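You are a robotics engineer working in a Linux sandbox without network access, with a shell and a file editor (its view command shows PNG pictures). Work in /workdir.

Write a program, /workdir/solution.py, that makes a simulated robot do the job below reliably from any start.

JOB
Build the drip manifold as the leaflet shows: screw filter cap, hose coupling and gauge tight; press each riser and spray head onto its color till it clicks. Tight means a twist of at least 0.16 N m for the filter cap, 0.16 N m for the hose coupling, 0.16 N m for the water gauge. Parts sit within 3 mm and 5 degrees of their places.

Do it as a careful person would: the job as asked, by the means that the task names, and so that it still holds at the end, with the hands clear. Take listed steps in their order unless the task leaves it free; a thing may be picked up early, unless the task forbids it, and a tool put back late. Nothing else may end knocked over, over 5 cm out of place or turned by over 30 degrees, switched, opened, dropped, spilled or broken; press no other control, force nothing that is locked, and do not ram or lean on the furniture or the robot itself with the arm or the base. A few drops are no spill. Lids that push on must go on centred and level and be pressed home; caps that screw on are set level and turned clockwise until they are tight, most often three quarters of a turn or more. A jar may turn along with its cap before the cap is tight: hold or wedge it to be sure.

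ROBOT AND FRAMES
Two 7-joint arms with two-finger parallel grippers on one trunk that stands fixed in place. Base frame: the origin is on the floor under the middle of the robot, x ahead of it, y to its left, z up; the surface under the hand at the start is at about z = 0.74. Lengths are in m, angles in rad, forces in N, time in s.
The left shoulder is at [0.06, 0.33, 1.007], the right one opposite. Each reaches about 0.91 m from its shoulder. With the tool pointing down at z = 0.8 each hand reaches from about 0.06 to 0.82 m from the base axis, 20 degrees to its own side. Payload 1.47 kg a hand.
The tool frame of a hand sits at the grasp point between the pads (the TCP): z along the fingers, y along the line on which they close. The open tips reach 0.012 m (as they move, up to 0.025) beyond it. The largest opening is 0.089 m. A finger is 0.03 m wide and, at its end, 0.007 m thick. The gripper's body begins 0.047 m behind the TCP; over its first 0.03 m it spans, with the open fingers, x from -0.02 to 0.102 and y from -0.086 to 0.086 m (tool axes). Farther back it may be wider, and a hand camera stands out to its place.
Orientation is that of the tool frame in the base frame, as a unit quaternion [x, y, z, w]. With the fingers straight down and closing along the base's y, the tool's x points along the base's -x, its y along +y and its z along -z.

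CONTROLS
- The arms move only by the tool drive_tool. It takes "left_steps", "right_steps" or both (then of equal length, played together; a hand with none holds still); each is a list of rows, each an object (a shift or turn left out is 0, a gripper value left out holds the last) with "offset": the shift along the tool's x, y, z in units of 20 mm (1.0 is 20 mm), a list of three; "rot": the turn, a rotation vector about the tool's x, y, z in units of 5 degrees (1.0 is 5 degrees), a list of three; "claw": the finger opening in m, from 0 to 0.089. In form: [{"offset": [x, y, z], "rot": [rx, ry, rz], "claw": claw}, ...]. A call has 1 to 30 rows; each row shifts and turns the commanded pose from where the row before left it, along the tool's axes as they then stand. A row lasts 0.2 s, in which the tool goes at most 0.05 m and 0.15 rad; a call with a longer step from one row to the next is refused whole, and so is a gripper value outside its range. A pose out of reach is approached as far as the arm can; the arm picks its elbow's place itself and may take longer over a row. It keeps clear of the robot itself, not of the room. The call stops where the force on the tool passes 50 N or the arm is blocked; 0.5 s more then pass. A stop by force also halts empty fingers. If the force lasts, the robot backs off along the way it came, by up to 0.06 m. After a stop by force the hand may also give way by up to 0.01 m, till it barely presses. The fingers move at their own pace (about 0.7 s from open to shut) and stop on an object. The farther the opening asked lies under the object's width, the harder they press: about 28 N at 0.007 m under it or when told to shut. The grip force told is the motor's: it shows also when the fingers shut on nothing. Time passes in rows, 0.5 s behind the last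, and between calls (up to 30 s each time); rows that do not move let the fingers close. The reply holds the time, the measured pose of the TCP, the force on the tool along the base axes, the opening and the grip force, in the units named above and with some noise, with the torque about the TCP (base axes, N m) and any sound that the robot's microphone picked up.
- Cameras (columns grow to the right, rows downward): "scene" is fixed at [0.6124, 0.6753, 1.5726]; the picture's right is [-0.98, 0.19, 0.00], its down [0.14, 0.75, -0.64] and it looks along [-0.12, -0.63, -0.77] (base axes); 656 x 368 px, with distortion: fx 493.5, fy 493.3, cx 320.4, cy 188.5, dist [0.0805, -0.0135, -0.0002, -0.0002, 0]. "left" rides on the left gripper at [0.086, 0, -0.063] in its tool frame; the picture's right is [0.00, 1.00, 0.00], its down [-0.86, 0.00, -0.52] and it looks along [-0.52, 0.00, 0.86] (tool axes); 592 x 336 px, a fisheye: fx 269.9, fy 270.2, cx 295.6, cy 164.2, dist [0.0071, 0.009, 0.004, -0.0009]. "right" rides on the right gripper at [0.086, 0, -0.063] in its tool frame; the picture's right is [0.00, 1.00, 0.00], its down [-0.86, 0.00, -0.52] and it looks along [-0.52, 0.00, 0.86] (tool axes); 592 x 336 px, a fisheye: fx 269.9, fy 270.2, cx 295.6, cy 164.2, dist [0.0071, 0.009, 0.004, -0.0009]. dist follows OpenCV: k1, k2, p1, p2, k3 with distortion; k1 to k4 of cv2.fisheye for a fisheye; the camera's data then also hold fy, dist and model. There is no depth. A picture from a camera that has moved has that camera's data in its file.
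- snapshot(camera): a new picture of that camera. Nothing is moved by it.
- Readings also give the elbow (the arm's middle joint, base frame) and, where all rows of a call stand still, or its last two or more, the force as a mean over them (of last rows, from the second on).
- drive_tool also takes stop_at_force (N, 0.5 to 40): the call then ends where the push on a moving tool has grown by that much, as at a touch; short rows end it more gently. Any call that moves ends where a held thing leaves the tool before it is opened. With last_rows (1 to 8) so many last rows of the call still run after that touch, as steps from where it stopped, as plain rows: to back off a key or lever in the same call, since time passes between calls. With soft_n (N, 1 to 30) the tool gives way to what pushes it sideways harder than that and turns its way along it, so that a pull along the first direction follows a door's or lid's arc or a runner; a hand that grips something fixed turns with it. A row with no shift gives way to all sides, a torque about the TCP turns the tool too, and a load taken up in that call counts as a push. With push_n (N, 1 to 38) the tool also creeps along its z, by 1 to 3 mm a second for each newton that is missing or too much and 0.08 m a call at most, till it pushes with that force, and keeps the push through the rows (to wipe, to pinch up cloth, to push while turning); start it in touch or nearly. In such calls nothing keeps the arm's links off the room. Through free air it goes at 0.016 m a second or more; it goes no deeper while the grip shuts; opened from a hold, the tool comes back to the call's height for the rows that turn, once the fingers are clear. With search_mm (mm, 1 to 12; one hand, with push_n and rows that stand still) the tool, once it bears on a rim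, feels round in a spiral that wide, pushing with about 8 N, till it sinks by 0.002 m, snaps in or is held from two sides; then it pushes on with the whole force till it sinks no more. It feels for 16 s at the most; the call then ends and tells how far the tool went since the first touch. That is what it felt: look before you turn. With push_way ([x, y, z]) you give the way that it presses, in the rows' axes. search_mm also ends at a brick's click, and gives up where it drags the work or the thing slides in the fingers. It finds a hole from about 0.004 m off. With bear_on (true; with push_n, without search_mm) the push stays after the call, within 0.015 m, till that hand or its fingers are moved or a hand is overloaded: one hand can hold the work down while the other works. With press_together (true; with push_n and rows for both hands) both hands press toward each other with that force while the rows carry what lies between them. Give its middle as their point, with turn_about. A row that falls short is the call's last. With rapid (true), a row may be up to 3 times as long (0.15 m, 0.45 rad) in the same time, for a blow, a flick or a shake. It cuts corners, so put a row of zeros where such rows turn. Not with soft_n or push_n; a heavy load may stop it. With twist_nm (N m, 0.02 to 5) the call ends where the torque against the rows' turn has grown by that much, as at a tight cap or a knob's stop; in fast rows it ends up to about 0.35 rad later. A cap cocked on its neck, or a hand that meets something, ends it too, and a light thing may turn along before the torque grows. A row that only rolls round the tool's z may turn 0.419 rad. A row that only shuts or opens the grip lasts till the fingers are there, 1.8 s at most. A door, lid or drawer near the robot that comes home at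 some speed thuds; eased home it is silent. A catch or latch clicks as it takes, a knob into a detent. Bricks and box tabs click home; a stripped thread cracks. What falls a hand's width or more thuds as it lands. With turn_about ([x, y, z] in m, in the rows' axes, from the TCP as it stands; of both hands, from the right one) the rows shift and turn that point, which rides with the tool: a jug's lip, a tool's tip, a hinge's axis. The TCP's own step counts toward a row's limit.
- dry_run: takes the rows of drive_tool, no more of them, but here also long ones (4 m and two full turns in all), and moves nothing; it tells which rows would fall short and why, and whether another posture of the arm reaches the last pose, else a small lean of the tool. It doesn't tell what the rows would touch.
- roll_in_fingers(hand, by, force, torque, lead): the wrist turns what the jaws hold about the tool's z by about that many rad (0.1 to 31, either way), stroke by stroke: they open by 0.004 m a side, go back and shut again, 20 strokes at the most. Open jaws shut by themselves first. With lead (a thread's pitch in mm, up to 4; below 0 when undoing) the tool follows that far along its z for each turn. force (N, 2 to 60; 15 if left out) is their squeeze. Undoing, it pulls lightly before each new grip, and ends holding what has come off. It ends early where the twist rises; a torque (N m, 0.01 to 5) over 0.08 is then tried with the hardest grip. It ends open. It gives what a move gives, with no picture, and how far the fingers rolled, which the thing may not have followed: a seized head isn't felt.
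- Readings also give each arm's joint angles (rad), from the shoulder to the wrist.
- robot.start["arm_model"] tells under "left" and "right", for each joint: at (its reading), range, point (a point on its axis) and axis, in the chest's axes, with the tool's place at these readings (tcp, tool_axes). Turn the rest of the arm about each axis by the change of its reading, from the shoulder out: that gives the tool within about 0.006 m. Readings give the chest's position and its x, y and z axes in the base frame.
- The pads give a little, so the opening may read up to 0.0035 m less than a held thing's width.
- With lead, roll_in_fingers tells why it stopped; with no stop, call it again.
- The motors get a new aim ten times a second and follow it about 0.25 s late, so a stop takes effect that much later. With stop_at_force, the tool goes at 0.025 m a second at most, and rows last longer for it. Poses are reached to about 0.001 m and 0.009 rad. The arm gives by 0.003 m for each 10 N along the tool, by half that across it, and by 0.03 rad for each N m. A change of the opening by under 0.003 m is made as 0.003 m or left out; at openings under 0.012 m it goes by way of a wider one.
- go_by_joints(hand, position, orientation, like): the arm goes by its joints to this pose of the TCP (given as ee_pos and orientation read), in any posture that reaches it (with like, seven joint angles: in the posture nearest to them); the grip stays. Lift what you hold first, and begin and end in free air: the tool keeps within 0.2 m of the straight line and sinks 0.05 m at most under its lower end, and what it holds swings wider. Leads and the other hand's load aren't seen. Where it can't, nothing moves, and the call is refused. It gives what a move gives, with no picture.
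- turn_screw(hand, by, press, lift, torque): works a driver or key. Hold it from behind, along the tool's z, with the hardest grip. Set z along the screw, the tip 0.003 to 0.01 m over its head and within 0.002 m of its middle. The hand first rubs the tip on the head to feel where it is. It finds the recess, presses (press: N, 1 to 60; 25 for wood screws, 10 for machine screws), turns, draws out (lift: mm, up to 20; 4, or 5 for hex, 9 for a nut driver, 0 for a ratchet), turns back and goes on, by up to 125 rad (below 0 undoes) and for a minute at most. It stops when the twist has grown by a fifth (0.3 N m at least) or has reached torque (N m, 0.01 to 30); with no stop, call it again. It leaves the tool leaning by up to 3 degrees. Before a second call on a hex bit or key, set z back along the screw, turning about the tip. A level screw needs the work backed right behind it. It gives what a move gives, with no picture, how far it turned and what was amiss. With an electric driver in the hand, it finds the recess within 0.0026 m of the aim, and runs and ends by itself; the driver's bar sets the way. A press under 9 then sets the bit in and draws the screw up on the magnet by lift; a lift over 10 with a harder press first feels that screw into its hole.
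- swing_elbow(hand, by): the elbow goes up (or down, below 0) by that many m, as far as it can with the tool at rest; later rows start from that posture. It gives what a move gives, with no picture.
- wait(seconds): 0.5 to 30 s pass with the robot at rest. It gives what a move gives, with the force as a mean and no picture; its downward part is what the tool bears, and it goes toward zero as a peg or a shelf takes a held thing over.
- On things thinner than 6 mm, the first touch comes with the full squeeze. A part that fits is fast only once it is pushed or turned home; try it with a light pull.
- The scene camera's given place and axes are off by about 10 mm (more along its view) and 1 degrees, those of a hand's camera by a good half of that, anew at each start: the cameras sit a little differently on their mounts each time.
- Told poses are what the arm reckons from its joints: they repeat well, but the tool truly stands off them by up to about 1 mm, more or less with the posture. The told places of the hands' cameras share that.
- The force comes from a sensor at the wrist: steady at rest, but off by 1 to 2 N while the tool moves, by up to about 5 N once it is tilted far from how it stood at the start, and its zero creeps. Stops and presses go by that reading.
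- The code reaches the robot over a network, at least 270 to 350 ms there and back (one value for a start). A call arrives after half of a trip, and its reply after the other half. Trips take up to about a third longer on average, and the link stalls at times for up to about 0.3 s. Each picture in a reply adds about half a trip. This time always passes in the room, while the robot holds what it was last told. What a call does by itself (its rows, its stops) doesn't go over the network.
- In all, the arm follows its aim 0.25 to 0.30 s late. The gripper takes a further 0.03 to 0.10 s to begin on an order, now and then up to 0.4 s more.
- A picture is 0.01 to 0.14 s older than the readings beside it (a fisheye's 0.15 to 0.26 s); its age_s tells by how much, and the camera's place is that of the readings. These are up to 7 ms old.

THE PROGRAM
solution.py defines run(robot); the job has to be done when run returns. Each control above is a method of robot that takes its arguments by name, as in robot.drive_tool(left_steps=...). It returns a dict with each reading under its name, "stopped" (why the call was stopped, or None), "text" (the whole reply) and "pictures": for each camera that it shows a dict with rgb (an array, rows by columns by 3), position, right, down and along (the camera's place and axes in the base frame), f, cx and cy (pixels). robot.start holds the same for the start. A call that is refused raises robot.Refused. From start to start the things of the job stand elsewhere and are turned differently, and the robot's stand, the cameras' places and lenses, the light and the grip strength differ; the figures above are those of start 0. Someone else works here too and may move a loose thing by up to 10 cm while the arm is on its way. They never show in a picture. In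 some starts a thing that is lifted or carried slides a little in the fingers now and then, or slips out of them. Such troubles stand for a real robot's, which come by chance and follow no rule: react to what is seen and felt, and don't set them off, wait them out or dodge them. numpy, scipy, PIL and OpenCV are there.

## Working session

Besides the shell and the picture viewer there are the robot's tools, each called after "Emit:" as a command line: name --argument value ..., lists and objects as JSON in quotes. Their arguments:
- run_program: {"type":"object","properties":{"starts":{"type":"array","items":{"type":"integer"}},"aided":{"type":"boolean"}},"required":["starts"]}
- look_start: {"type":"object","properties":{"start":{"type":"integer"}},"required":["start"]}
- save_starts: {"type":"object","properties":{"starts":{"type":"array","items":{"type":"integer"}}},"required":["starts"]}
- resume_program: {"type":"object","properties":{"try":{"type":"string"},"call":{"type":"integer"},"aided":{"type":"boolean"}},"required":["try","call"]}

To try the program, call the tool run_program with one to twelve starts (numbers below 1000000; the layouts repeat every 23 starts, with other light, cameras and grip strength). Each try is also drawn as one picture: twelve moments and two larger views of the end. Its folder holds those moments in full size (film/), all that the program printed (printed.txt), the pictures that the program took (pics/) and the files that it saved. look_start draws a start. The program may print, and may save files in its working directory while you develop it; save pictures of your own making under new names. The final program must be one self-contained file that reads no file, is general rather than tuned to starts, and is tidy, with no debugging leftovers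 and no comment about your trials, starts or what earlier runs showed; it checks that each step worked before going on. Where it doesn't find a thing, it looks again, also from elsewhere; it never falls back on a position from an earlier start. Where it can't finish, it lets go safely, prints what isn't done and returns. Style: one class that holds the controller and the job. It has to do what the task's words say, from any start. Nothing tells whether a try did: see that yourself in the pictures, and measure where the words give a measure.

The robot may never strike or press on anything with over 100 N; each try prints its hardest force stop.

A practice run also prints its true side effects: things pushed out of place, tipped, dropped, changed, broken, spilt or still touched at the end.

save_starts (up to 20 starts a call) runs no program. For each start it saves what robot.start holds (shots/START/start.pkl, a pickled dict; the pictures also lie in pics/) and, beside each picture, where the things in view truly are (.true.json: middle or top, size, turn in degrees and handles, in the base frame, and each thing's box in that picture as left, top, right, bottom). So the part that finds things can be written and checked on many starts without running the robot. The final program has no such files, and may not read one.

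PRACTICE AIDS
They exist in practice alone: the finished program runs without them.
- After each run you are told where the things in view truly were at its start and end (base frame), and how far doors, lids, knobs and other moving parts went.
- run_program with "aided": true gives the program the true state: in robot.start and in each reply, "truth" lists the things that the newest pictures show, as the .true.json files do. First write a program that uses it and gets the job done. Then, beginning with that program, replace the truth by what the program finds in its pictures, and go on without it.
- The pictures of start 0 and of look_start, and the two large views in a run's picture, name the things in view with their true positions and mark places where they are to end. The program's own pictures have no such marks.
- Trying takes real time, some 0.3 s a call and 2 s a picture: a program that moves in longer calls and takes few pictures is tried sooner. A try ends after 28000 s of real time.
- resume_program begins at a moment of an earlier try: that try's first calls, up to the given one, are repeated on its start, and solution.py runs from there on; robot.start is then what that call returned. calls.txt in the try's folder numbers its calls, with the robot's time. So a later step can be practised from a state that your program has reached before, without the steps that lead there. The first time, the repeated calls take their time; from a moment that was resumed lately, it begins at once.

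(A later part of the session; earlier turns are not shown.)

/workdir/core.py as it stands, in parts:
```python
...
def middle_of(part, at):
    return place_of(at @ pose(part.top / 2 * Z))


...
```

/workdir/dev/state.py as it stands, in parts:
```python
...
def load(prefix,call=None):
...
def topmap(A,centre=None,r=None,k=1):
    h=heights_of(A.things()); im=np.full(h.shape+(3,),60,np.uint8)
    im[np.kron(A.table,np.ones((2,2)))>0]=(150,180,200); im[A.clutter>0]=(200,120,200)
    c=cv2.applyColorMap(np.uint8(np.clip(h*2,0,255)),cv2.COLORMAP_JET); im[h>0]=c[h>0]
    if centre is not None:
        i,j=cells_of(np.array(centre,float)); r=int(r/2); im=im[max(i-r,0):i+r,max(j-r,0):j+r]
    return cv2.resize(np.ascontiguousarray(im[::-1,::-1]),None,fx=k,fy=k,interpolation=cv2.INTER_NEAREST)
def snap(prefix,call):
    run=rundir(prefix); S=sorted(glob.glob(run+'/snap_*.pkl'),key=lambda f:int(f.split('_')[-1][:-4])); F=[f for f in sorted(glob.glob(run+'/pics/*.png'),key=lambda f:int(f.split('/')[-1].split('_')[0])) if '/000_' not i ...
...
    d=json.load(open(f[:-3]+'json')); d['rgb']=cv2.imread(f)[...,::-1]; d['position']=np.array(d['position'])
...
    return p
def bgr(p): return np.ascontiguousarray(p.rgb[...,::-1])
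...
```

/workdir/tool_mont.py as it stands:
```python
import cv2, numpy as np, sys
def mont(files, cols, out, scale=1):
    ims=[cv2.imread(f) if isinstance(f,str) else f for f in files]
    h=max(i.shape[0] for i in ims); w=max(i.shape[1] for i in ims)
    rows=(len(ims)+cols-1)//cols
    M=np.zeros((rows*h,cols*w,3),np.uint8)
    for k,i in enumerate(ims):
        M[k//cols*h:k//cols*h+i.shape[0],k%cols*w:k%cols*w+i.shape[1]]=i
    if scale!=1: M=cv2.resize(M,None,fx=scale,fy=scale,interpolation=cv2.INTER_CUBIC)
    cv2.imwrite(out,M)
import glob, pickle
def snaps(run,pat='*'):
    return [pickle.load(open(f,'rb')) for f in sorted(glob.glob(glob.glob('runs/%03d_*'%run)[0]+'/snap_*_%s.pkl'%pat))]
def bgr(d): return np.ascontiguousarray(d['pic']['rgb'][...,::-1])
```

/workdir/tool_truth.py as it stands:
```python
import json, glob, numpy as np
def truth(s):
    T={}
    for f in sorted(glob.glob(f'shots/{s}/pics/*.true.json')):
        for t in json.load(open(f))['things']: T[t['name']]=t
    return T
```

```bash
cd /workdir && cat src/c_vision.py; cat dev/debug.py; cat dev/state.py; cat dev/edit.py
```

```text
# ---------------------------------------------------------------- pictures and colours

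WOOD = np.array([1.2, 1.0, 0.76])
# Mean and spread of warmth, of greenness and of lightness; how greenness goes with warmth.
PAINTS = {
    'unknown': (0, 60, 0, 40, 0.5, 3, 0),
    'wood': (14, 1.8, 0.6, 0.7, 1.05, 0.28, -0.05),
    'pale wood': (11, 2.5, 0.8, 1, 1.42, 0.08, 0),
    'board': (21, 3, -1.5, 0.9, 0.8, 0.3, 0),
    'orange': (33, 9, -5.7, 1.3, 1.05, 0.22, -0.21),
    'red': (37, 8, -17, 2, 0.65, 0.35, -0.39),
    'brass': (32, 8, 4.2, 2.3, 0.55, 0.45, 0),
    'yellow': (32, 8, 9.2, 1.8, 1.05, 0.3, 0.11),
    'green': (-1, 4.5, 17, 5, 0.5, 0.4, -0.4),
    'blue': (-25, 9, -5.3, 1.3, 0.65, 0.38, 0.07),
    'black': (4, 8, -0.3, 1, -0.05, 0.45, 0),
    'slate': (0, 3.5, 0, 0.8, 0.3, 0.4, 0),
    'grey': (-0.5, 3, 0, 0.7, 0.8, 0.35, 0),
    'dial': (-3, 3, 0, 0.8, 1.1, 0.45, 0),
    'white': (-0.5, 2, 0.1, 0.6, 1.5, 0.17, 0),
}
# Paints that light and shadow turn into each other.
BLENDS = {'dark': ('black', 'slate'), 'gold': ('yellow', 'brass'), 'rust': ('orange', 'red'),
          'bright': ('dial', 'white'), 'steel': ('slate', 'grey', 'dial', 'white')}
PAINT_NUMBER = {name: k for k, name in enumerate([*PAINTS, *BLENDS])}
PAINT_TABLE = np.array(list(PAINTS.values()), np.float32).T


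def paint_fits(colours):
    """For each evened colour, how well it passes for each paint, from 0 to 1."""
    red, green, blue = np.moveaxis(colours, -1, 0)[..., None]
    total = red + green + blue + 0.25
    warmth = 100 * (red - blue) / total - PAINT_TABLE[0]
    greenness = 100 * (green - (red + blue) / 2) / total - PAINT_TABLE[2] - PAINT_TABLE[6] * warmth
    lightness = np.log(total + 0.05) - PAINT_TABLE[4]
    spreads = PAINT_TABLE[1:6:2]
    off = (warmth / spreads[0]) ** 2 + (greenness / spreads[1]) ** 2 + (lightness / spreads[2]) ** 2
    likely = np.exp(-6 * np.log1p(off / 9)) / spreads.prod(0)
    fits = np.minimum(3 * likely / likely.max(-1, keepdims=True), 1)
    fits[..., 0] = 0
    blends = [fits[..., [PAINT_NUMBER[name] for name in blend]].max(-1, keepdims=True) for blend in BLENDS.values()]
    return np.concatenate([fits, *blends], -1)


def picture_from(data, hand):
    """A picture with its lens, the told pose of its camera, and gains that even out the light."""
    rgb = np.ascontiguousarray(data['rgb'])
    pixels = rgb[::4, ::4].reshape(-1, 3).astype(float)
    ratios = pixels / (pixels[:, 1:2] + 1)
    wood = pixels[(np.abs(ratios - WOOD) < 0.12).all(1) & (pixels[:, 1] > 70) & (pixels[:, 0] < 252)]
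    if len(wood) < 100:
        wood = 180 * WOOD[None]
    gains = WOOD / np.median(wood / wood[:, 1:2], 0) / np.percentile(wood[:, 1], 60)
    turn = Rotation.from_matrix(np.transpose([data['right'], data['down'], data['along']]))
    told = pose(1000 * (data['position'] - TABLE), turn.as_rotvec())
    return Record(rgb=rgb, gains=gains.astype(np.float32), hand=hand, told=told, bend=[float(k) for k in data['dist']],
                  focal=np.array([data['f'], data['fy']]), middle=np.array([data['cx'], data['cy']]))


def bending(picture, angle):
    square, (a, b, c, d) = angle * angle, picture.bend
    return 1 + square * (a + square * (b + square * (c + square * d)))


def project(picture, points):
    """Where points, given in the camera's axes, fall in a fisheye picture."""
    off = np.hypot(points[..., 0], points[..., 1]) + 1e-9
    angle = np.minimum(np.arctan2(off, points[..., 2]), 1.5)
    return points[..., :2] * (angle * bending(picture, angle) / off)[..., None] * picture.focal + picture.middle


def rays_through(picture, pixels):
    """The directions, in the camera's axes, that these pixels look along."""
    flat = (pixels - picture.middle) / picture.focal
    angle = bent = length(flat)
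    for _ in range(3):
        angle = bent / bending(picture, angle)
    return np.concatenate([unit(flat) * np.sin(angle)[..., None], np.cos(angle)[..., None]], -1)


def in_view(picture, pixels, border=2):
    size = np.array(picture.rgb.shape[1::-1])
    inside = ((pixels > border) & (pixels < size - 1 - border)).all(-1)
    return inside & (length(pixels - picture.middle) < 295 - border)


def colours_at(picture, pixels):
    """The evened colours at a two-dimensional array of pixel positions."""
    return cv2.remap(picture.rgb, pixels.astype(np.float32), None, cv2.INTER_LINEAR) * picture.gains


def finger_shape(opening):
    """Boxes that cover the fingers, to tell what they hide."""
    inner, tip, shape = opening / 2, fingertip(opening), []
    for at in about(Z, (0, 180)):
        shape += [box((-16, inner + 0.7, tip - 12), (16, inner + 9, tip + 1.5), at=at),
                  box((-16, inner + 0.7, tip - 45), (16, inner + 17, tip - 8), at=at),
                  box((-17, inner - 8, -80), (17, inner + 40, tip - 38), at=at)]
    return shape


# ---------------------------------------------------------------- matching shapes with pictures

def hits_on(piece, start, ways):
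    """How far rays go, in the piece's own axes, till they meet each of its faces."""
    if piece.profile is None:
        walls = (piece.bounds[:, None] - start) / ways
        near, far = walls.min(0).max(1), walls.max(0).min(1)
        return np.where((near < far) & (near > 0), near, np.inf)[:, None]
    (low, radius), (rise, swell) = piece.profile[:-1].T, (piece.profile[1:] - piece.profile[:-1]).T
    rise = np.where(rise == 0, 0.02, rise)
    width, growth = radius + swell / rise * (start[2] - low), swell / rise * ways[:, 2:]
    a = ways[:, :1] ** 2 + ways[:, 1:2] ** 2 - growth ** 2
    b = ways[:, :2] @ start[:2, None] - width * growth
    square = b ** 2 - a * (start[:2] @ start[:2] - width ** 2)
    root = np.sqrt(np.maximum(square, 0))
    both = np.array([-b - root, -b + root]) / a
    share = (start[2] + both * ways[:, 2:] - low) / rise
    return np.where((square > 0) & (share >= 0) & (share <= 1) & (both > 0), both, np.inf).min(0)


def cast(shape, eye, ways):
    """For rays from the eye, the distance to the nearest face of the shape, and its paint."""
    nearest, paint = np.full(len(ways), np.inf), np.zeros(len(ways), int)
    middles = np.array([piece.pose[:3] @ piece.middle for piece in shape]) - eye
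    room = length(middles) ** 2 - np.array([piece.size for piece in shape]) ** 2
    passing = middles @ ways.T > np.where(room > 0, np.sqrt(np.abs(room)), -np.inf)[:, None]
    for k in np.flatnonzero(passing.any(1)):
        piece, rays = shape[k], np.flatnonzero(passing[k])
        turn = piece.pose[:3, :3]
        hits = hits_on(piece, (eye - place_of(piece.pose)) @ turn, ways[rays] @ turn + 1e-12)
        distance, faces = hits.min(1), np.array([PAINT_NUMBER[name] for name in piece.paints])[hits.argmin(1)]
        closer = distance < nearest[rays]
        nearest[rays[closer]], paint[rays[closer]] = distance[closer], faces[closer]
    return nearest, paint


def free_sight(picture, ways, in_the_way):
    """How far the camera sees along these directions of its own, past the fingers and other things."""
    return cast([*picture.fingers, *in_the_way], place_of(picture.camera), ways @ picture.camera[:3, :3].T)[0]


def edges_of(piece, eye):
    """Points and directions along every line of the piece that may show as an edge."""
    if piece.profile is None:
        corners = grid(*piece.bounds.T)
        lines = [(corners[k], corners[k + bit]) for k in range(8) for bit in (1, 2, 4) if not k & bit]
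        points, ways, spacing = [], [], 12
    else:
        x, y, height = apply(inverse(piece.pose), eye[None])[0]
        facing, away = np.arctan2(y, x), np.hypot(x, y) + 1e-9
        lines, points, ways, spacing = [], [], [], 2.5
        for level, radius in piece.profile[piece.profile[:, 1] > 0]:
            angles = np.linspace(0, 2 * np.pi, int(min(2.4 * radius + 4, 44)), endpoint=False)
            out = np.stack([np.cos(angles), np.sin(angles), 0 * angles], 1)
            points.append(radius * out + level * Z)
            ways.append(out[:, [1, 0, 2]] * (-1, 1, 0))
        for (low, radius), (high, top) in zip(piece.profile, piece.profile[1:]):
            cosine = (radius + (top - radius) / (high - low + 1e-9) * (height - low)) / away
            if high > low and abs(cosine) < 1:
                for angle in facing + np.arccos(cosine) * np.array([-1, 1]):
                    out = np.array([np.cos(angle), np.sin(angle), 0])
                    lines.append((radius * out + low * Z, top * out + high * Z))
    for begin, end in lines:
        count = int(min(length(end - begin) / spacing + 0.5, 20))
        points.append(begin + (np.arange(count)[:, None] + 0.5) / max(count, 1) * (end - begin))
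        ways.append(np.repeat([end - begin], count, 0))
    return apply(piece.pose, np.vstack(points)), np.vstack(ways) @ piece.pose[:3, :3].T


def outline(shape, seen_at, picture, in_the_way=(), border=6):
    """The edges between paints that a shape shows when it stands at this pose before the camera."""
    eye = place_of(inverse(seen_at))
    points, ways = map(np.vstack, zip(*(edges_of(piece, eye) for piece in shape)))
    pixels = project(picture, apply(seen_at, points))
    keep = in_view(picture, pixels, border)
    points, ways, pixels = points[keep], ways[keep], pixels[keep]
    aside = 0.3 * unit(np.cross(ways, points - eye))
    depths, paints = (np.reshape(answer, (2, -1)) for answer in cast(
        shape, eye, unit(np.vstack([points - aside, points + aside]) - eye)))
    distance = length(points - eye)
    keep = (paints[0] != paints[1]) & (np.abs(depths.min(0) - distance) < 4)
    keep[keep] = free_sight(picture, unit(apply(seen_at, points[keep])), in_the_way) > distance[keep]
    points, pixels, paints = points[keep], pixels[keep], paints[:, keep]
    along = unit(project(picture, apply(seen_at, points + 0.3 * unit(ways[keep]))) - pixels)
    normals = along[:, ::-1] * (1, -1)
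    beside = project(picture, apply(seen_at, points + aside[keep])) - pixels
    normals *= np.sign((normals * beside).sum(1))[:, None]
    change = np.subtract(*np.eye(len(PAINT_NUMBER))[paints[::-1]]) / np.maximum((paints > 0).sum(0), 1)[:, None]
    return Record(points=points, pixels=pixels, normals=normals, change=change)


def search_edges(picture, edges, reach):
    """How far along its normal each edge is found, and how well the colours there bear it out."""
    steps = np.arange(-2 * reach - 3, 2 * reach + 4) / 2
    colours = colours_at(picture, edges.pixels[:, None] + steps[:, None] * edges.normals[:, None])
    side = np.einsum('nms,ns->nm', paint_fits(colours), edges.change)
    support = np.maximum(side[:, 6:] - side[:, :-6], 0)
    slope = length(colours[:, 2:] - colours[:, :-2])
    best = (support * slope[:, 2:-2] * np.exp(-(steps[3:-3] / reach) ** 2)).argmax(1)
    rows = np.arange(len(best))
    before, peak, after = (slope[rows, best + k] for k in (1, 2, 3))
    fine = np.clip((after - before) / np.maximum(2 * peak - before - after, 1e-3) / 4, -0.5, 0.5)
    return steps[best + 3] + fine, support[rows, best]


def align(shape, pictures, seen_at, spread, reaches=(4, 2, 2), in_the_way=()):
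    """Fit numbers, expected within the spread round zero, so that the shape matches the pictures.

    seen_at(numbers, picture) is the shape's pose before that picture's camera. Returns the numbers
    and a score from 0 to 1: the share of the shape's edges that the pictures show in place.
    """
    spread = np.asarray(spread, float)
    numbers, score = np.zeros(len(spread)), 0.0
    for reach in reaches:
        effects, misses, weights = [], [], []
        for picture in pictures:
            poses = seen_at(numbers + np.vstack([0 * spread, 0.01 * np.diag(spread)]), picture)
            edges = outline(shape, poses[0], picture, in_the_way, reach + 2)
            if len(edges.points) >= 8:
                shifts = project(picture, apply(poses[1:], edges.points)) - edges.pixels
                effects.append(100 * (shifts * edges.normals).sum(2).T)
                miss, weight = search_edges(picture, edges, reach)
                misses.append(miss)
                weights.append(weight)
        if not effects:
            return numbers, 0.0
        effect, miss, weight = map(np.concatenate, (effects, misses, weights))
        left = miss
        for scale in np.geomspace(reach, max(reach / 5, 0.5), 5):
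            trust = effect.T * weight / (1 + (left / scale) ** 2)
            step = np.linalg.solve(trust @ effect + np.eye(len(spread)), trust @ miss - numbers / spread)
            left = miss - effect @ step
        numbers = numbers + step * spread
        score = (weight * np.exp(-(left / 1.5) ** 2)).sum() / (len(weight) + 5)
    return numbers, score


def patch(piece, at, picture, in_the_way):
    """For pixels round the piece: their colours, the paints due there, which hit it and which are hidden."""
    seen_at = inverse(picture.camera) @ at
    corners = project(picture, apply(seen_at, convex_bits(piece).reshape(-1, 3)))
    low, high = corners.min(0), corners.max(0)
    border, step = 0.25 * (high - low).min(), max(1, np.sqrt(np.prod(high - low) / 700))
    pixels = grid(*(np.arange(a - border, b + border, step) for a, b in zip(low, high)))
    pixels = np.vstack([pixels[in_view(picture, pixels)], picture.middle])
    ways = rays_through(picture, pixels)
    distance, paints = cast(moved([piece], seen_at), np.zeros(3), ways)
    hidden = free_sight(picture, ways, in_the_way) < distance
    return colours_at(picture, pixels[None])[0], paints, np.isfinite(distance), hidden


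def likeness(piece, paint, at, pictures, in_the_way=()):
    """From 0 to 1, how well the piece at this pose covers the patch of its paint in the pictures."""
    shared, either = 0.0, 5.0
    for picture in pictures:
        colours, paints, hit, hidden = patch(piece, at, picture, in_the_way)
        fits = paint_fits(colours)
        shared += fits[np.arange(len(paints)), paints][~hidden].sum()
        either += (np.where(hit, paints > 0, fits[:, PAINT_NUMBER[paint]])[~hidden].sum()
                   + 0.25 * (paints[hidden] > 0).sum())
    return shared / either


def shade_match(piece, at, pictures, in_the_way=()):
    """From -1 to 1, how well the dark places in the pictures go with the piece's dark faces."""
    pairs = [np.zeros((2, 1))]
    for picture in pictures:
        colours, paints, hit, hidden = patch(piece, at, picture, in_the_way)
        pair = np.array([paints != PAINT_NUMBER['dark'], np.log(colours.sum(1) + 0.1)])[:, hit & ~hidden]
        if pair.size:
            pairs.append(pair - pair.mean(1, keepdims=True))
    due, seen = np.hstack(pairs)
    return due @ seen / np.sqrt((due @ due + 1) * (seen @ seen + 1e-3))


# ======== development only
import resource, builtins, time, pickle, traceback
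_log=open('log.txt','w')
def print(*a,**k): builtins.print(*a,**k,file=_log,flush=True)
np.set_printoptions(linewidth=220,suppress=True,precision=2)
_R=Record(n=0,A=None,T={},part=None)
def _c(t): return (1000*(np.array(t['centre'])-TABLE)).round(1)
def _d(a,b):
    m=inverse(a)@b; return np.r_[place_of(m),np.degrees(turn_of(m))]
def _wrap(name,fmt):
    f=globals()[name]
    def g(*a,**k):
        r=f(*a,**k); print('     ',name,*fmt(a,r)); return r
    globals()[name]=g
_wrap('search',lambda a,r:(a[0].name,'%.2f'%r[0],None if r[1] is None else (middle_of(a[0],r[1]),r[1][:3,2])))
_wrap('confirm',lambda a,r:('%.2f'%r[0],middle_of(a[0],r[1]),'moved',middle_of(a[0],r[1])-middle_of(a[0],a[1]),'axis',r[1][:3,2],round(a[1][:3,2]@r[1][:3,2],3)))
_wrap('refit',lambda a,r:('%.2f'%r[0],_d(a[1],r[1])[[0,1,2,5]],'at',r[1][:2,3],'%.2f'%np.degrees(turn_of(r[1])[2])))
_rh=refit_hold
def refit_hold(*a): r=_rh(*a); _R.H.append(r); return r
class Proxy:
    def __init__(s,r): s.r=r; s.start=r.start; s.Refused=r.Refused
    def __getattr__(s,name):
        def f(**k):
            _R.n+=1; r=getattr(s.r,name)(**k)
            if name=='dry_run' and 'fall short' in r['text']: print(_R.n,'dry_run',r['text'][:400].replace('\n',' '))
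            elif name=='snapshot':
                T={t['name']:t for t in r.get('truth',())}; _R.T.update(T); _R.now=T; m=T.get('drip manifold'); t=_R.part and T.get(_R.part.name)
                print(_R.n,'snapshot',k['camera'],*(['TRUE man',_c(m)[:2],m['yaw']] if m else []),*(['TRUE part',_c(t),t['yaw'],t['tilt']] if t else []))
            elif name!='dry_run':
                h=k.get('hand') or [x for x in HANDS if x+'_steps' in k][0]
                extra=[l for l in r['text'].split('\n') if l and not l.startswith(('left','right','chest','time','stops so far'))]
                print(_R.n,h[0],len(k.get(h+'_steps',())),{a:(round(b,2) if isinstance(b,float) else b) for a,b in k.items() if 'steps' not in a and a not in('push_way','soft_n')} or '','t',r['time'],(1000*(r[h+'_ee_pos']-TABLE)).round(1),'F',np.array(r[h+'_wrist_force']),'T',np.array(r[h+'_torque']),'w %.1f'%(1000*r[h+'_width']),'q',np.array(r[h+'_joint angles']) if len(k.get(h+'_steps',()))>8 else r[h+'_joint angles'][6],extra or '')
            return r
        return f
class Debug(Assembler):
    def advance(s,part):
        _R.part=part
        print('==',part.name,part.state,'call',_R.n,'t',s.state['time'],'cpu %.0f'%time.process_time())
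        pickle.dump({k:v for k,v in vars(s).items() if k not in('robot','state','table','clutter','survey','fit')},open('state_%03d.pkl'%_R.n,'wb'))
        return Assembler.advance(s,part)
    def locate(s,P,G):
        r=Assembler.locate(s,P,G); print('      calibrate',r,len(P),r and place_of(s.manifold),*(_d(np.eye(4),m) for m in s.mounts.values())); return r
    def survey(s):
        Assembler.survey(s); print('      told mounts',*(np.median(v,0)*[[1],[57.3]] for v in s.told_mounts.values())); pickle.dump((np.packbits(s.table),np.packbits(s.clutter>0)),open('maps.pkl','wb'))
    def snapshot(s,hand):
        p=Assembler.snapshot(s,hand)
        pickle.dump(dict(opening=s.opening(hand),tool=p.tool,camera=p.camera,manifold=s.manifold,held=s.held and (s.held.part.name,s.held.hold),parts={q.name:(q.state,q.at) for q in s.parts}),open('snap_%03d.pkl'%_R.n,'wb'))
        return p
    def check_hold(s,p):
        h=s.held; part=h.part; old=h.hold; _R.H=[]; Assembler.check_hold(s,p); t=_R.now.get(part.name)
        print('      hold',np.array([e[0] for e in _R.H]),middle_of(part,h.hold)-middle_of(part,old),'%.1f'%np.degrees(turn_of(h.hold@inverse(old)))[1],'SLID' if len(_R.H)>4 else '',*(['true-old',apply(inverse(p.tool),_c(t)[None])[0]-middle_of(part,old),'tilt %.0f'%np.degrees(np.arccos(min(1,(p.tool@old)[2,2]))),t['tilt']] if t else []))
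    def choose_pick(s,part):
        w=Assembler.choose_pick(s,part); print('   pick',w.hand,'width',w.width,round(w.opening-w.width),'slant',round(np.degrees(np.arctan2(w.hold[0,2],-w.hold[2,2]))),'direct',w.direct,'clutter',w.clutter,'z',w.tool[:3,2],w.joints); return w
    def choose_stroke(s,part):
        w=Assembler.choose_stroke(s,part); print('   stroke',w.hand,'slant',round(np.degrees(np.arctan2(w.hold[0,2],-w.hold[2,2]))),'angle %.2f'%w.angle,w.joints); return w
    def choose_place(s,maps):
        r=Assembler.choose_place(s,maps); print('   place',middle_of(s.held.part,r[0]),r[0][:3,2],'z',r[1][:3,2]); return r
    def push_down(s,hand,force,bias):
        Assembler.push_down(s,hand,force,bias)
        if s.held: p=s.held.part; print('      foot',place_of(inverse(s.over_port(p,p.rim))@pose(s.foot())),'tilt %.1f'%np.degrees(np.arccos(min(1,(s.tool(hand)@s.held.hold)[2,2]))))
def run(robot):
    _R.A=A=Debug(Proxy(robot))
    try:
        if RESUME:
            vars(A).update(pickle.load(open(RESUME+'/state_%03d.pkl'%CALL,'rb'))); t,c=pickle.load(open(RESUME+'/maps.pkl','rb')); _R.n=CALL
            for old,new in zip(A.parts,kit()): vars(old).update({k:v for k,v in vars(new).items() if k not in('state','at','known')})
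            A.table=np.unpackbits(t)[:SPOTS[...,0].size].reshape(SPOTS.shape[:2])>0; A.clutter=np.int16(55)*np.unpackbits(c).reshape(MAP_SIZE); A.survey=lambda:pickle.dump((t,c),open('maps.pkl','wb'))
            pass
        A.build()
    except Exception: print(traceback.format_exc())
    print('END t',A.state['time'],'cpu %.0f'%time.process_time(),'rss',resource.getrusage(0).ru_maxrss//1024)
    builtins.print(''.join(l for l in open('log.txt') if l.startswith(('Giving','Not done','The mani','END','Traceback')))[-300:])
# offline Assembler from a saved state: A=load('021_start0',call=None)
import glob,json,pickle,time,os
exec(open('core.py').read())
from tool_mont import mont
from tool_truth import truth
np.set_printoptions(linewidth=200,suppress=True,precision=2)
def rundir(p): return sorted(glob.glob('runs/'+p+'*'),key=len)[0]
_pf=picture_from
def picture_from(d,hand,opening=None,tool=None):
    p=_pf(d,hand)
    if opening is not None:
        p.tool=p.told@inverse(CAMERA) if tool is None else tool; p.camera=p.told; p.fingers=moved(finger_shape(opening),p.tool)
    return p
class Fake:
    def __init__(s,start): s.start=start; s.Refused=KeyError
def load(prefix,call=None):
    run=rundir(prefix); s=int(run.split('start')[1])%23
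    A=Assembler(Fake(pickle.load(open(f'shots/{s}/start.pkl','rb'))))
    f=sorted(glob.glob(run+'/state_*.pkl'),key=lambda f:int(f.split('_')[-1][:-4]))[-1] if call is None else run+'/state_%03d.pkl'%call
    vars(A).update(pickle.load(open(f,'rb'))); t,c=pickle.load(open(run+'/maps.pkl','rb'))
    for old,new in zip(A.parts,kit()): vars(old).update({k:v for k,v in vars(new).items() if k not in('state','at')})
    A.table=np.unpackbits(t)[:SPOTS[...,0].size].reshape(SPOTS.shape[:2])>0; A.clutter=np.int16(55)*np.unpackbits(c).reshape(MAP_SIZE)
    A.P={p.name:p for p in A.parts}
    return A
def topmap(A,centre=None,r=None,k=1):
    h=heights_of(A.things()); im=np.full(h.shape+(3,),60,np.uint8)
    im[np.kron(A.table,np.ones((2,2)))>0]=(150,180,200); im[A.clutter>0]=(200,120,200)
    c=cv2.applyColorMap(np.uint8(np.clip(h*2,0,255)),cv2.COLORMAP_JET); im[h>0]=c[h>0]
    if centre is not None:
        i,j=cells_of(np.array(centre,float)); r=int(r/2); im=im[max(i-r,0):i+r,max(j-r,0):j+r]
    return cv2.resize(np.ascontiguousarray(im[::-1,::-1]),None,fx=k,fy=k,interpolation=cv2.INTER_NEAREST)
def snap(prefix,call):
    run=rundir(prefix); S=sorted(glob.glob(run+'/snap_*.pkl'),key=lambda f:int(f.split('_')[-1][:-4])); F=[f for f in sorted(glob.glob(run+'/pics/*.png'),key=lambda f:int(f.split('/')[-1].split('_')[0])) if '/000_' not in f and 'scene' not in f]
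    k=S.index(run+'/snap_%03d.pkl'%call); m=pickle.load(open(S[k],'rb')); f=F[k+len(F)-len(S)]
    d=json.load(open(f[:-3]+'json')); d['rgb']=cv2.imread(f)[...,::-1]; d['position']=np.array(d['position'])
    p=picture_from(d,f.split('_')[-1][:-4],m['opening'],m.get('tool')); p.camera=m['camera']; p.meta=m; p.file=f
    return p
def bgr(p): return np.ascontiguousarray(p.rgb[...,::-1])
def draw(picture,shape,at,k=4,roi=None,in_the_way=(),size=None):
    e=outline(shape,inverse(picture.camera)@at,picture,in_the_way)
    im=np.clip(picture.rgb*picture.gains*175,0,255).astype(np.uint8)[...,::-1]
    if not len(e.points): return np.zeros((size or 50,size or 50,3),np.uint8)
    lo=e.pixels.min(0)-8; hi=e.pixels.max(0)+8
    if roi is not None: c=project(picture,apply(inverse(picture.camera)@at,np.array([roi[0]],float)))[0]; lo=c-roi[1]; hi=c+roi[1]
    if size: c=(lo+hi)/2; r=(hi-lo).max()/2; lo=c-r; hi=c+r; k=size/(2*r)
    out=cv2.warpAffine(np.ascontiguousarray(im),np.array([[k,0,-k*lo[0]],[0,k,-k*lo[1]]]),tuple(int(round(v)) for v in (hi-lo)*k),flags=cv2.INTER_CUBIC)
    miss,w=search_edges(picture,e,2)
    for u,ww in zip(e.pixels,w): cv2.circle(out,tuple(int(round(v*8)) for v in (u-lo)*k),9,(255,255,255) if ww>.4 else (255,0,255),-1,cv2.LINE_AA,3)
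    return out
def survey_pics(prefix):
    run=rundir(prefix); first=min(int(f.split('_')[-1][:-4]) for f in glob.glob(run+'/state_*.pkl')); A=load(prefix,first)
    P=[snap(prefix,c) for c in sorted(int(f.split('_')[-1][:-4]) for f in glob.glob(run+'/snap_*.pkl')) if c<=first]
    for p in P: p.camera=p.told@A.mounts[p.hand]
    return A,P
def tpose(t): return pose((*(1000*np.array(t['centre'][:2])),0))@about(Z,t['yaw'])
def set_joints(A,hand,q,opening=None):
    A.state=dict(A.state); t=forward(A.arms[hand],np.array([q],float))[0][0]
    A.state[hand+'_joint angles']=np.array(q); A.state[hand+'_ee_pos']=place_of(t)/1000+TABLE; A.state[hand+'_orientation']=Rotation.from_matrix(t[:3,:3]).as_quat()
    if opening is not None: A.state[hand+'_width']=opening/1000
    return t
def why_routes(A,hand,maps,goal,joints):
    import inspect
    src=open('core.py').read(); i=src.index('    def routes('); j=src.index('    def follow(')
    import textwrap; code=textwrap.dedent(src[i:j]).replace("        if reached.all() and not intrusion","        print(level,'unreached',np.flatnonzero(~reached),'of',len(reached),'hit',np.flatnonzero(intrusion(maps,points,2))[[0,-1]] if intrusion(maps,points,2).any() else '',len(points),intrusion(maps,points,2).max().round())\n        if reached.all() and not intrusion")
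    g=dict(globals()); exec(code,g); return g['routes'](A,hand,maps,goal,joints)
import re
def sub(f,a,b,n=1):
    s=open('/workdir/src/'+f+'.py').read(); assert s.count(a)>=1,(f,a); assert n!=1 or s.count(a)==1,(f,a,s.count(a)); open('/workdir/src/'+f+'.py','w').write(s.replace(a,b))
def between(f,a,b,new):
    s=open('/workdir/src/'+f+'.py').read(); i=s.index(a); j=s.index(b,i+1) if b else len(s); open('/workdir/src/'+f+'.py','w').write(s[:i]+new+s[j:])
```

```bash
cd /workdir && cp -r src src_ctx11 && cat v/rec.py && ./py v/rec.py 041 x 2>&1 | cut -c1-220 | head -60; cat dev/drop.py
```

```text
import sys,glob,re,collections
pat=sys.argv[1]; only=len(sys.argv)>2
for r in sorted(glob.glob('runs/'+pat+'*/log.txt')):
    P=collections.OrderedDict(); name=None; n=0
    for l in open(r):
        if l[:1].isdigit(): n=int(l.split()[0])
        if l.startswith('=='): name=l[3:].split(' call')[0].rsplit(' ',1)[0]; P.setdefault(name,dict(sb=[],true=None,drop=None,ok=True))
        if name is None: continue
        p=P[name]
        if l.startswith('Setback'):
            if 'DROP' in l or 'slipped' in l and p['drop'] is None: p['drop']=n
            else: p['sb'].append(l.split(': ',1)[1].replace('the ','').replace(name,'').strip()[:-1][:22])
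        if l.startswith('Giving'): p['ok']=False
        if l.startswith('Not done') and name in l: p['ok']=False
        m=re.match(r'(\d+) snapshot \w+ .*TRUE part \[([^\]]*)\] (\S+) (\d+)',l)
        if m and p['drop'] and p['true'] is None: p['true']=([int(float(x)) for x in m[2].split()],int(m[4]))
    for k,p in P.items():
        floor=p['true'] is None or p['true'][0][2]<-100
        if p['drop'] and (not only or (not floor and (len(p['sb'])>1 or not p['ok']))): print(r[5:-8],k,p['drop'],p['true'],'OK' if p['ok'] else 'FAIL','' if floor else dict(collections.Counter(p['sb'])))
041_start64 filter cap 126 ([789, 449, 14], 180) OK {'does not go onto its p': 1, 'is not where it was': 1}
041_start64 yellow riser 498 ([740, -195, 21], 116) FAIL {'there is no room to em': 1, 'is nowhere to be seen': 10}
041_start65 filter screen 64 ([617, 239, 13], 90) OK {'fingers met something ': 1, 'does not go onto its p': 1, 'is not where it was': 1}
041_start65 filter cap 183 ([527, 196, 14], 180) FAIL {'does not go onto its p': 2, 'is not where it was': 4, 'is not on its port': 1}
041_start65 hose coupling 366 ([494, 57, 13], 104) OK {'slipped from fingers': 1, 'is not where it was': 1}
041_start65 water gauge 461 ([503, 265, 21], 90) FAIL {'does not go onto its p': 4}
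041_start65 yellow riser 851 ([720, -353, 21], 116) FAIL {'is not where it was': 1, 'is nowhere to be seen': 9}
041_start66 yellow riser 424 ([688, -285, 21], 116) FAIL {'is nowhere to be seen': 11}
041_start66 blue riser 875 ([574, -254, 19], 107) FAIL {'is nowhere to be seen': 11}
041_start67 filter cap 113 ([777, 476, 14], 180) OK {'does not go onto its p': 1, 'is not where it was': 1}
041_start68 filter screen 63 ([787, 367, 13], 90) OK {'fingers missed ': 2}
041_start68 filter cap 144 ([428, 447, 14], 180) OK {'does not go onto its p': 3}
041_start68 blue riser 1503 ([617, -196, 19], 107) FAIL {'is nowhere to be seen': 2, 'is not where it was': 1, 'manifold is not where ': 7}
041_start70 yellow riser 435 ([691, -333, 21], 116) OK {'is nowhere to be seen': 5, 'is not where it was': 2}
041_start70 green riser 756 ([483, -284, 20], 110) FAIL {'is nowhere to be seen': 10}
041_start70 blue riser 1193 ([596, -320, 25], 90) FAIL {'is not where it was': 8, 'fingers met something ': 1}
041_start70 red spray head 1272 ([622, -104, 8], 90) FAIL {'there is no room to gr': 8}
041_start73 filter cap 121 ([519, 247, 14], 180) OK {'does not go onto its p': 2, 'is not where it was': 1}
041_start73 blue spray head 1023 ([737, 143, 8], 94) FAIL {'slipped from fingers': 1, 'is not where it was': 1, 'is nowhere to be seen': 7}
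041_start75 filter cap 121 ([830, 346, 14], 180) OK {'does not go onto its p': 1, 'is not where it was': 1}
041_start75 water gauge 678 ([526, 53, 21], 90) OK {'fingers met something ': 2}
041_start76 water gauge 544 ([635, -71, 83], 24) OK {'does not go onto its p': 3, 'is not where it was': 2}
041_start76 green riser 997 ([458, -334, 19], 110) FAIL {'has not clicked': 10}
041_start76 red spray head 1668 ([574, 163, 11], 180) FAIL {}
041_start77 filter cap 125 ([621, 152, 126], 180) OK {'does not go onto its p': 1, 'is not where it was': 3}
041_start77 red riser 623 ([571, 41, 8], 95) FAIL {'there is no room to gr': 8}

DROPPED=set(); _pick=Debug.pick; _fit=Debug.fit
def _p(s,part):
    _pick(s,part)
    if s.held and part.name not in DROPPED:
        DROPPED.add(part.name); hand=s.held.hand; rng=np.random.default_rng(int(1000*s.state['time']))
        s.lift(hand,12); tool=s.tool(hand)
        s.move(hand,tool@about(Y,rng.choice([-1,1])*rng.uniform(10,32)),stop_at_force=3)
        s.held=None; s.grip(hand,part.width+25); s.lift(hand,30); s.grip(hand,0)
        part.state,part.at,s.fumbled='lost',s.tool(hand),hand
        raise RuntimeError('DROP '+part.name)
def _f(s,part):
    if 'head' in part.name and [p for p in s.parts if p.name==part.name.split()[0]+' riser'][0].state!='done': return True
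    r=_fit(s,part)
    if not r:
        print('Giving up',part.name)
        for step in (s.put_down,s.let_go):
            if s.held: s.attempt(step)
    return True
Debug.pick=_p; Debug.fit=_f
```

```bash
cd /workdir && W=170 ./lg 041_start76 995 1075 | grep -v "^[0-9]* [lr] " | head -50; echo ------; W=170 ./lg 041_start70 1190 1272 | grep -v "^[0-9]* [lr] " | head -40
```

```text
Setback: DROP green riser.
== green riser lost call 997 t 1844.6 cpu 178
1001 TRUE man [632. -84.] -90.0 TRUE part [458. -334. 19.] 64.0 110
 search green riser 0.64 (array([456.11, -327.56, 8.28]), array([0.1 , 0.99, -0.05]))
== green riser loose call 1001 t 1850.6 cpu 178
 pick right width 12.5 11 slant 90 direct True clutter True z [-0.01 -0.05 -1.] [0.38 -0. -0.3 2.47 -0.08 0.68 -1.32]
1005 TRUE man [632. -84.] -90.0 TRUE part [458. -334. 19.] 64.0 110
 confirm 0.59 [457.27 -335.25 8.28] moved [1.16 -7.68 0.] axis [0.04 1. -0.05] 0.998
== green riser loose call 1006 t 1859.0 cpu 178
 pick right width 12.5 11 slant 90 direct True clutter True z [-0. -0.05 -1.] [0.51 -0.01 -0.45 2.48 -0.09 0.68 -1.4]
1008 TRUE man [632. -84.] -90.0 TRUE part [458. -334. 19.] 64.0 110
 confirm 0.61 [457.61 -335.48 8.28] moved [0.34 -0.24 0.] axis [0.03 1. -0.05] 1.0
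1010 TRUE man [632. -84.] -90.0 TRUE part [458. -334. 19.] 64.0 110
 confirm 0.53 [457.25 -335.57 8.28] moved [-0.37 -0.09 0.] axis [0.04 1. -0.05] 1.0
1013 TRUE man [632. -84.] -90.0 TRUE part [457. -333. 19.] 59.0 110
== green riser held call 1014 t 1869.4 cpu 179
1017 TRUE man [632. -84.] -90.0 TRUE part [633. -208. 137.] -64.0 17
 hold [0.51 0.24 0.47 0.17] [0. 0.17 0.] 0.0 true-old [2.8 -1.16 -10.79] tilt 0 17
 refit 0.55 [0.61 1.09 -0. 0.15] at [632.77 -84.69] -89.67
1019 TRUE man [632. -84.] -90.0 TRUE part [635. -210. 117.] -64.0 17
 hold [0.51 0.35 0.46 0.1] [0. 0.02 0.] 0.0 true-old [2.66 -1.19 -10.57] tilt 0 17
 refit 0.57 [0.55 -0.03 0. -0.1] at [632.74 -85.24] -89.76
 foot [-2.06 0.44 -8.02] tilt 0.1
 foot [-2.25 1.1 -20.6] tilt 0.1
1023 TRUE man [632. -85.] -90.0 TRUE part [637. -208. 91.] -63.0 17
 refit 0.56 [0.15 0.1 -0. 0.] at [632.84 -85.39] -89.76
1025 TRUE man [632. -85.] -90.0 TRUE part [636. -208. 126.] -63.0 17
 hold [0.51 0.36 0.48 0.18] [0. -0.03 0.] 0.0 true-old [2.73 -0.76 -10.59] tilt 0 17
 refit 0.56 [0.62 -0.28 -0. -0.04] at [632.46 -85.86] -89.80
 foot [-1.61 1.25 -8.76] tilt 0.0
1028 TRUE man [632. -85.] -90.0 TRUE part [636. -209. 103.] -63.0 17
 refit 0.56 [0.24 0.07 -0. -0.03] at [632.53 -86.1] -89.83
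== green riser set call 1030 t 1895.2 cpu 180
1034 TRUE man [632. -85.] -90.0 TRUE part [686. -218. 8.] 2.0 92
 refit 0.74 [-1.68 -0.59 0. -0.07] at [631.86 -84.18] -89.88
Setback: the green riser has not clicked.
== green riser set call 1054 t 1930.7 cpu 180
1057 TRUE man [632. -85.] -90.0 TRUE part [686. -218. 8.] 2.0 92
 refit 0.72 [0.13 0.03 0. 0.03] at [631.89 -84.31] -89.84
------
Setback: DROP blue riser.
== blue riser lost call 1193 t 2409.6 cpu 235
1197 TRUE man [683. -85.] -90.0 TRUE part [596. -320. 25.] -8.0 90
 search blue riser 0.63 (array([596.99, -321.76, 8.18]), array([-0.15, -0.99, -0.04]))
== blue riser loose call 1197 t 2413.3 cpu 236
 pick right width 17.6 7 slant -90 direct False clutter True z [0.01 0.04 -1.] [-0.26 0.43 0.36 1.92 -0.15 0.82 -1.25]
1201 TRUE man [683. -85.] -90.0 TRUE part [596. -320. 25.] -8.0 90
 confirm 0.49 [595.9 -332.13 8.18] moved [-1.09 -10.38 0.] axis [-0.14 -0.99 -0.04] 1.0
== blue riser loose call 1202 t 2420.4 cpu 236
 pick right width 12.5 7 slant -90 direct False clutter True z [0.01 0.04 -1.] [-0.49 0.4 0.42 1.97 -0.16 0.81 -1.42]
1206 TRUE man [683. -85.] -90.0 TRUE part [596. -320. 25.] -8.0 90
 confirm 0.25 [594.5 -332.43 8.18] moved [-1.4 -0.3 0.] axis [-0.13 -0.99 -0.04] 1.0
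 search blue riser 0.61 (array([607.5 , -250.91, 8.18]), array([0.12, 0.99, -0.04]))
Setback: the blue riser is not where it was.
== blue riser loose call 1206 t 2424.4 cpu 237
 pick right width 17.6 7 slant 90 direct False clutter True z [-0.01 -0.04 -1.] [-0.35 0.46 0.49 1.89 -0.33 0.88 -1.13]
1210 TRUE man [683. -85.] -90.0 TRUE part [596. -320. 25.] -8.0 90
 confirm 0.27 [604.95 -260.99 8.18] moved [-2.55 -10.08 0.] axis [0.09 1. -0.04] 0.999
 search blue riser 0.46 (array([595.8 , -333.24, 8.18]), array([-0.14, -0.99, -0.04]))
 search blue riser 0.32 (array([646.46, -193.16, 26.18]), array([-0.04, 1. , -0.04]))
Setback: the blue riser is not where it was.
== blue riser lost call 1210 t 2429.5 cpu 238
1213 TRUE man [683. -85.] -90.0 TRUE part [596. -320. 25.] -8.0 90
 search blue riser 0.62 (array([593.18, -317.81, 8.18]), array([-0.15, -0.99, -0.04]))
== blue riser loose call 1213 t 2434.5 cpu 239
 pick right width 17.6 7 slant -90 direct False clutter True z [0.01 0.04 -1.] [-0.26 0.41 0.36 1.94 -0.14 0.81 -1.26]
1216 TRUE man [683. -85.] -90.0 TRUE part [596. -320. 25.] -8.0 90
 confirm 0.24 [598.05 -321.47 8.18] moved [4.87 -3.67 0.] axis [-0.12 -0.99 -0.04] 1.0
 search blue riser 0.47 (array([596.41, -332.23, 8.18]), array([-0.13, -0.99, -0.04]))
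 search blue riser 0.29 (array([645.9 , -193.93, 26.18]), array([-0.05, 1. , -0.04]))
Setback: the blue riser is not where it was.
== blue riser lost call 1216 t 2439.8 cpu 240
1219 TRUE man [683. -85.] -90.0 TRUE part [596. -320. 25.] -8.0 90
 search blue riser 0.62 (array([598.57, -325.25, 8.18]), array([-0.14, -0.99, -0.04]))
== blue riser loose call 1219 t 2443.2 cpu 240
 pick right width 17.6 7 slant -90 direct False clutter True z [0.01 0.04 -1.] [-0.26 0.43 0.36 1.91 -0.15 0.82 -1.26]
1222 TRUE man [683. -85.] -90.0 TRUE part [596. -320. 25.] -8.0 90
 confirm 0.48 [595.59 -331.85 8.18] moved [-2.98 -6.61 0.] axis [-0.14 -0.99 -0.04] 1.0
== blue riser loose call 1223 t 2448.8 cpu 241
 pick right width 12.5 7 slant -90 direct False clutter True z [0.01 0.04 -1.] [-0.48 0.4 0.4 1.97 -0.16 0.81 -1.43]
```

```bash
cd /workdir && cat > v/lean.py <<'E'
exec(open('dev/state.py').read())
ims=[]
for run,st,call in (('041_start70',1197,1201),('041_start76',1006,1008),('041_start64',None,None)):
    if st is None: break
    A=load(run,st); p=snap(run,call); ims.append(bgr(p))
    part=[q for q in A.parts if q.state=='loose' and 'riser' in q.name][0]
    m=topmap(A,middle_of(part,part.at),84,4); ims.append(m)
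cv2.imwrite('v/lean.png',np.vstack([np.hstack(ims[:2]),np.hstack(ims[2:])]))
E
./py v/lean.py
```

```text
(no output)
```

View /workdir/v/lean.png

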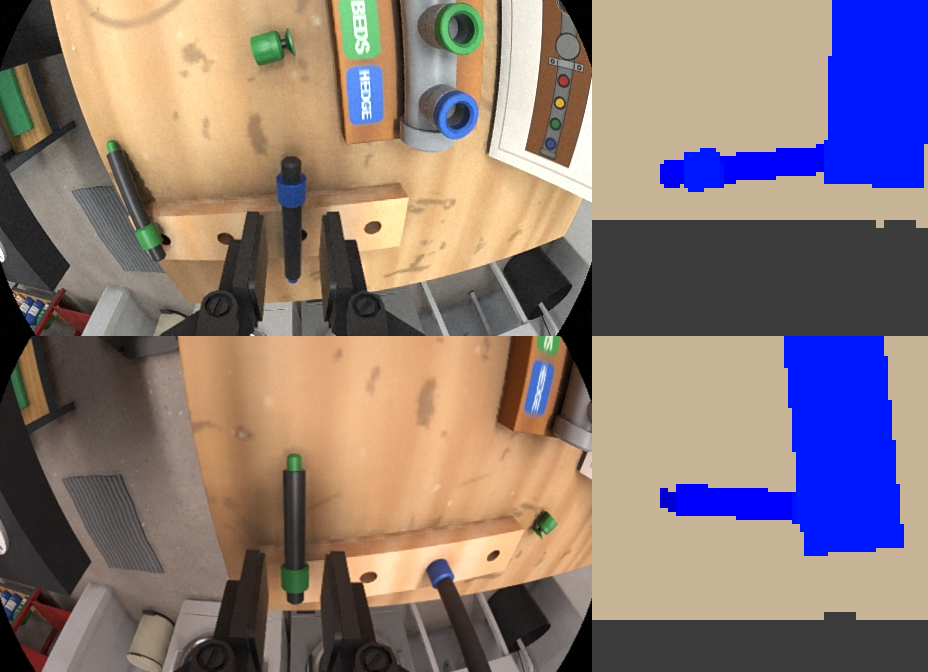

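```bash
cd /workdir && W=150 ./lg 041_start65 461 640 | grep -v "^[0-9]* [lr] \|refit" | cut -c1-150 | head -70
```

```text
Setback: DROP water gauge.
== water gauge lost call 461 t 812.9 cpu 63
465 TRUE man [662. -111.] -92.0 TRUE part [503. 265. 21.] 153.0 90
 search water gauge 0.65 (array([503.9 , 264.45, 21.]), array([-0.43, -0.9 , 0.]))
== water gauge loose call 465 t 819.8 cpu 64
 pick left width 42 11 slant 55 direct True clutter True z [0.24 0.52 -0.82] [0.08 0.17 0.35 2.32 -0.92 0.9 -0.91]
469 TRUE man [662. -111.] -92.0 TRUE part [503. 265. 21.] 153.0 90
 confirm 0.64 [503.76 263.49 21.] moved [-0.14 -0.96 -0.] axis [-0.59 -0.81 0.] 0.982
471 TRUE man [662. -111.] -92.0 TRUE part [503. 265. 21.] 153.0 90
 confirm 0.58 [505.26 263.7 21.] moved [1.5 0.21 -0.] axis [-0.61 -0.79 0.] 1.0
474 TRUE man [662. -111.] -92.0 TRUE part [503. 265. 21.] 153.0 90
== water gauge held call 475 t 838.2 cpu 65
478 TRUE man [662. -111.] -92.0 TRUE part [664. -98. 108.] -122.0 6
 hold [0.53 0.21 0.41 0.37 0.61 0.45] [2.91 0.2 -0.19] 0.1 SLID true-old [2.41 0.5 0.6] tilt 0 6
480 TRUE man [662. -111.] -92.0 TRUE part [664. -99. 87.] -122.0 7
 hold [0.61 0.24 0.41 0.39] [0. -0.03 0.] -0.0 true-old [-1.33 0.04 1.28] tilt 0 7
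 foot [-0.78 0.87 0.95] tilt 0.2
483 TRUE man [662. -111.] -92.0 TRUE part [664. -99. 83.] -122.0 7
485 TRUE man [662. -111.] -92.0 TRUE part [663. -99. 100.] -122.0 6
 hold [0.61 0.42 0.41 0.39] [0. 0.06 0.] -0.0 true-old [-0.65 -0.12 0.56] tilt 0 6
 foot [-1.43 2.02 1.17] tilt 0.6
488 TRUE man [662. -111.] -92.0 TRUE part [665. -98. 83.] -122.0 7
490 TRUE man [662. -111.] -92.0 TRUE part [665. -98. 100.] -122.0 7
 hold [0.61 0.43 0.42 0.39] [0. -0.01 0.] -0.0 true-old [-0.73 0.16 0.6] tilt 0 7
 foot [-0.85 -0.54 1.09] tilt 0.2
493 TRUE man [662. -111.] -92.0 TRUE part [663. -99. 83.] -122.0 7
495 TRUE man [662. -111.] -92.0 TRUE part [661. -98. 99.] -122.0 6
 hold [0.6 0.43 0.42 0.38] [0. 0.03 0.] -0.0 true-old [-1.55 -0.42 0.3] tilt 0 6
 foot [-1.11 1.8 1.04] tilt 0.5
498 TRUE man [662. -111.] -92.0 TRUE part [665. -98. 83.] -122.0 6
500 TRUE man [662. -111.] -92.0 TRUE part [664. -98. 99.] -122.0 6
 hold [0.62 0.42 0.41 0.39] [0. 0.01 0.] -0.0 true-old [-1.13 0.16 0.38] tilt 0 6
 foot [1.52 -0.13 1.41] tilt 0.3
503 TRUE man [662. -111.] -92.0 TRUE part [663. -101. 83.] -122.0 6
505 TRUE man [662. -111.] -92.0 TRUE part [662. -100. 99.] -122.0 6
 hold [0.6 0.44 0.41 0.39] [0. 0.05 0.] -0.0 true-old [-1.16 -0.28 0.32] tilt 0 6
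 foot [-1.65 -0.13 0.64] tilt 0.3
508 TRUE man [662. -111.] -92.0 TRUE part [663. -98. 82.] -122.0 6
510 TRUE man [662. -111.] -92.0 TRUE part [662. -97. 99.] -122.0 6
 hold [0.61 0.44 0.41 0.38] [0. 0.01 0.] -0.0 true-old [-0.95 -0.86 0.16] tilt 0 6
 foot [0.69 1.29 1.22] tilt 0.3
513 TRUE man [662. -111.] -92.0 TRUE part [664. -101. 83.] -122.0 6
Setback: the water gauge does not go onto its port.
== water gauge held call 515 t 893.2 cpu 66
 place [532. -88. 15.81] [0. 0.78 0.63] z [0.14 0.06 -0.99]
== water gauge loose call 521 t 907.0 cpu 69
 pick left width 42 11 slant 55 direct True clutter True z [0. 0.07 -1.] [0.55 0.71 0.26 1.41 -0.24 1.1 2.44]
524 TRUE man [662. -111.] -92.0 TRUE part [532. -89. 16.] -62.0 53
 confirm 0.62 [536.64 -84.62 15.81] moved [4.64 3.38 -0.] axis [-0.74 0.25 0.63] 0.59
== water gauge loose call 525 t 911.8 cpu 70
 pick right width 42 11 slant 40 direct True clutter True z [0.18 -0.06 -0.98] [0.54 0.29 -0.01 2.11 -0.24 0.63 -2.1]
531 TRUE man [662. -111.] -92.0 TRUE part [532. -89. 16.] -62.0 53
 confirm 0.69 [532. -88.8 15.81] moved [-4.64 -4.18 -0.] axis [-0.08 0.77 0.63] 0.649
== water gauge loose call 532 t 926.8 cpu 70
 pick right width 42 11 slant 60 direct True clutter True z [-0.02 0.16 -0.99] [0.71 0.35 -0.29 2.01 0.35 0.78 -1.49]
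535 TRUE man [662. -111.] -92.0 TRUE part [532. -89. 16.] -62.0 53
 confirm 0.68 [537.23 -83. 15.81] moved [5.23 5.8 -0.] axis [-0.74 0.25 0.63] 0.646
== water gauge loose call 536 t 932.5 cpu 71
 pick right width 42 11 slant 40 direct True clutter True z [0.18 -0.06 -0.98] [0.25 0.31 0.29 2.09 -0.38 0.66 -2.01]
539 TRUE man [662. -111.] -92.0 TRUE part [532. -89. 16.] -62.0 53
 confirm 0.73 [532.14 -88.66 15.81] moved [-5.1 -5.66 -0.] axis [-0.07 0.77 0.63] 0.638
== water gauge loose call 540 t 938.2 cpu 71
 pick right width 42 11 slant 60 direct True clutter True z [-0.01 0.16 -0.99] [0.71 0.35 -0.29 2.01 0.35 0.77 -1.47]
543 TRUE man [662. -111.] -92.0 TRUE part [532. -89. 16.] -62.0 53
 confirm 0.64 [537.19 -83.29 15.81] moved [5.05 5.37 -0.] axis [-0.73 0.25 0.63] 0.644
== water gauge loose call 544 t 944.0 cpu 71
 pick right width 42 11 slant 40 direct True clutter True z [0.18 -0.06 -0.98] [0.25 0.31 0.29 2.09 -0.38 0.66 -2.]
547 TRUE man [662. -111.] -92.0 TRUE part [532. -89. 16.] -62.0 53
 confirm 0.61 [535.57 -78.39 15.81] moved [-1.61 4.9 -0.] axis [-0.6 -0.5 0.63] 0.709
== water gauge loose call 548 t 949.8 cpu 72
```

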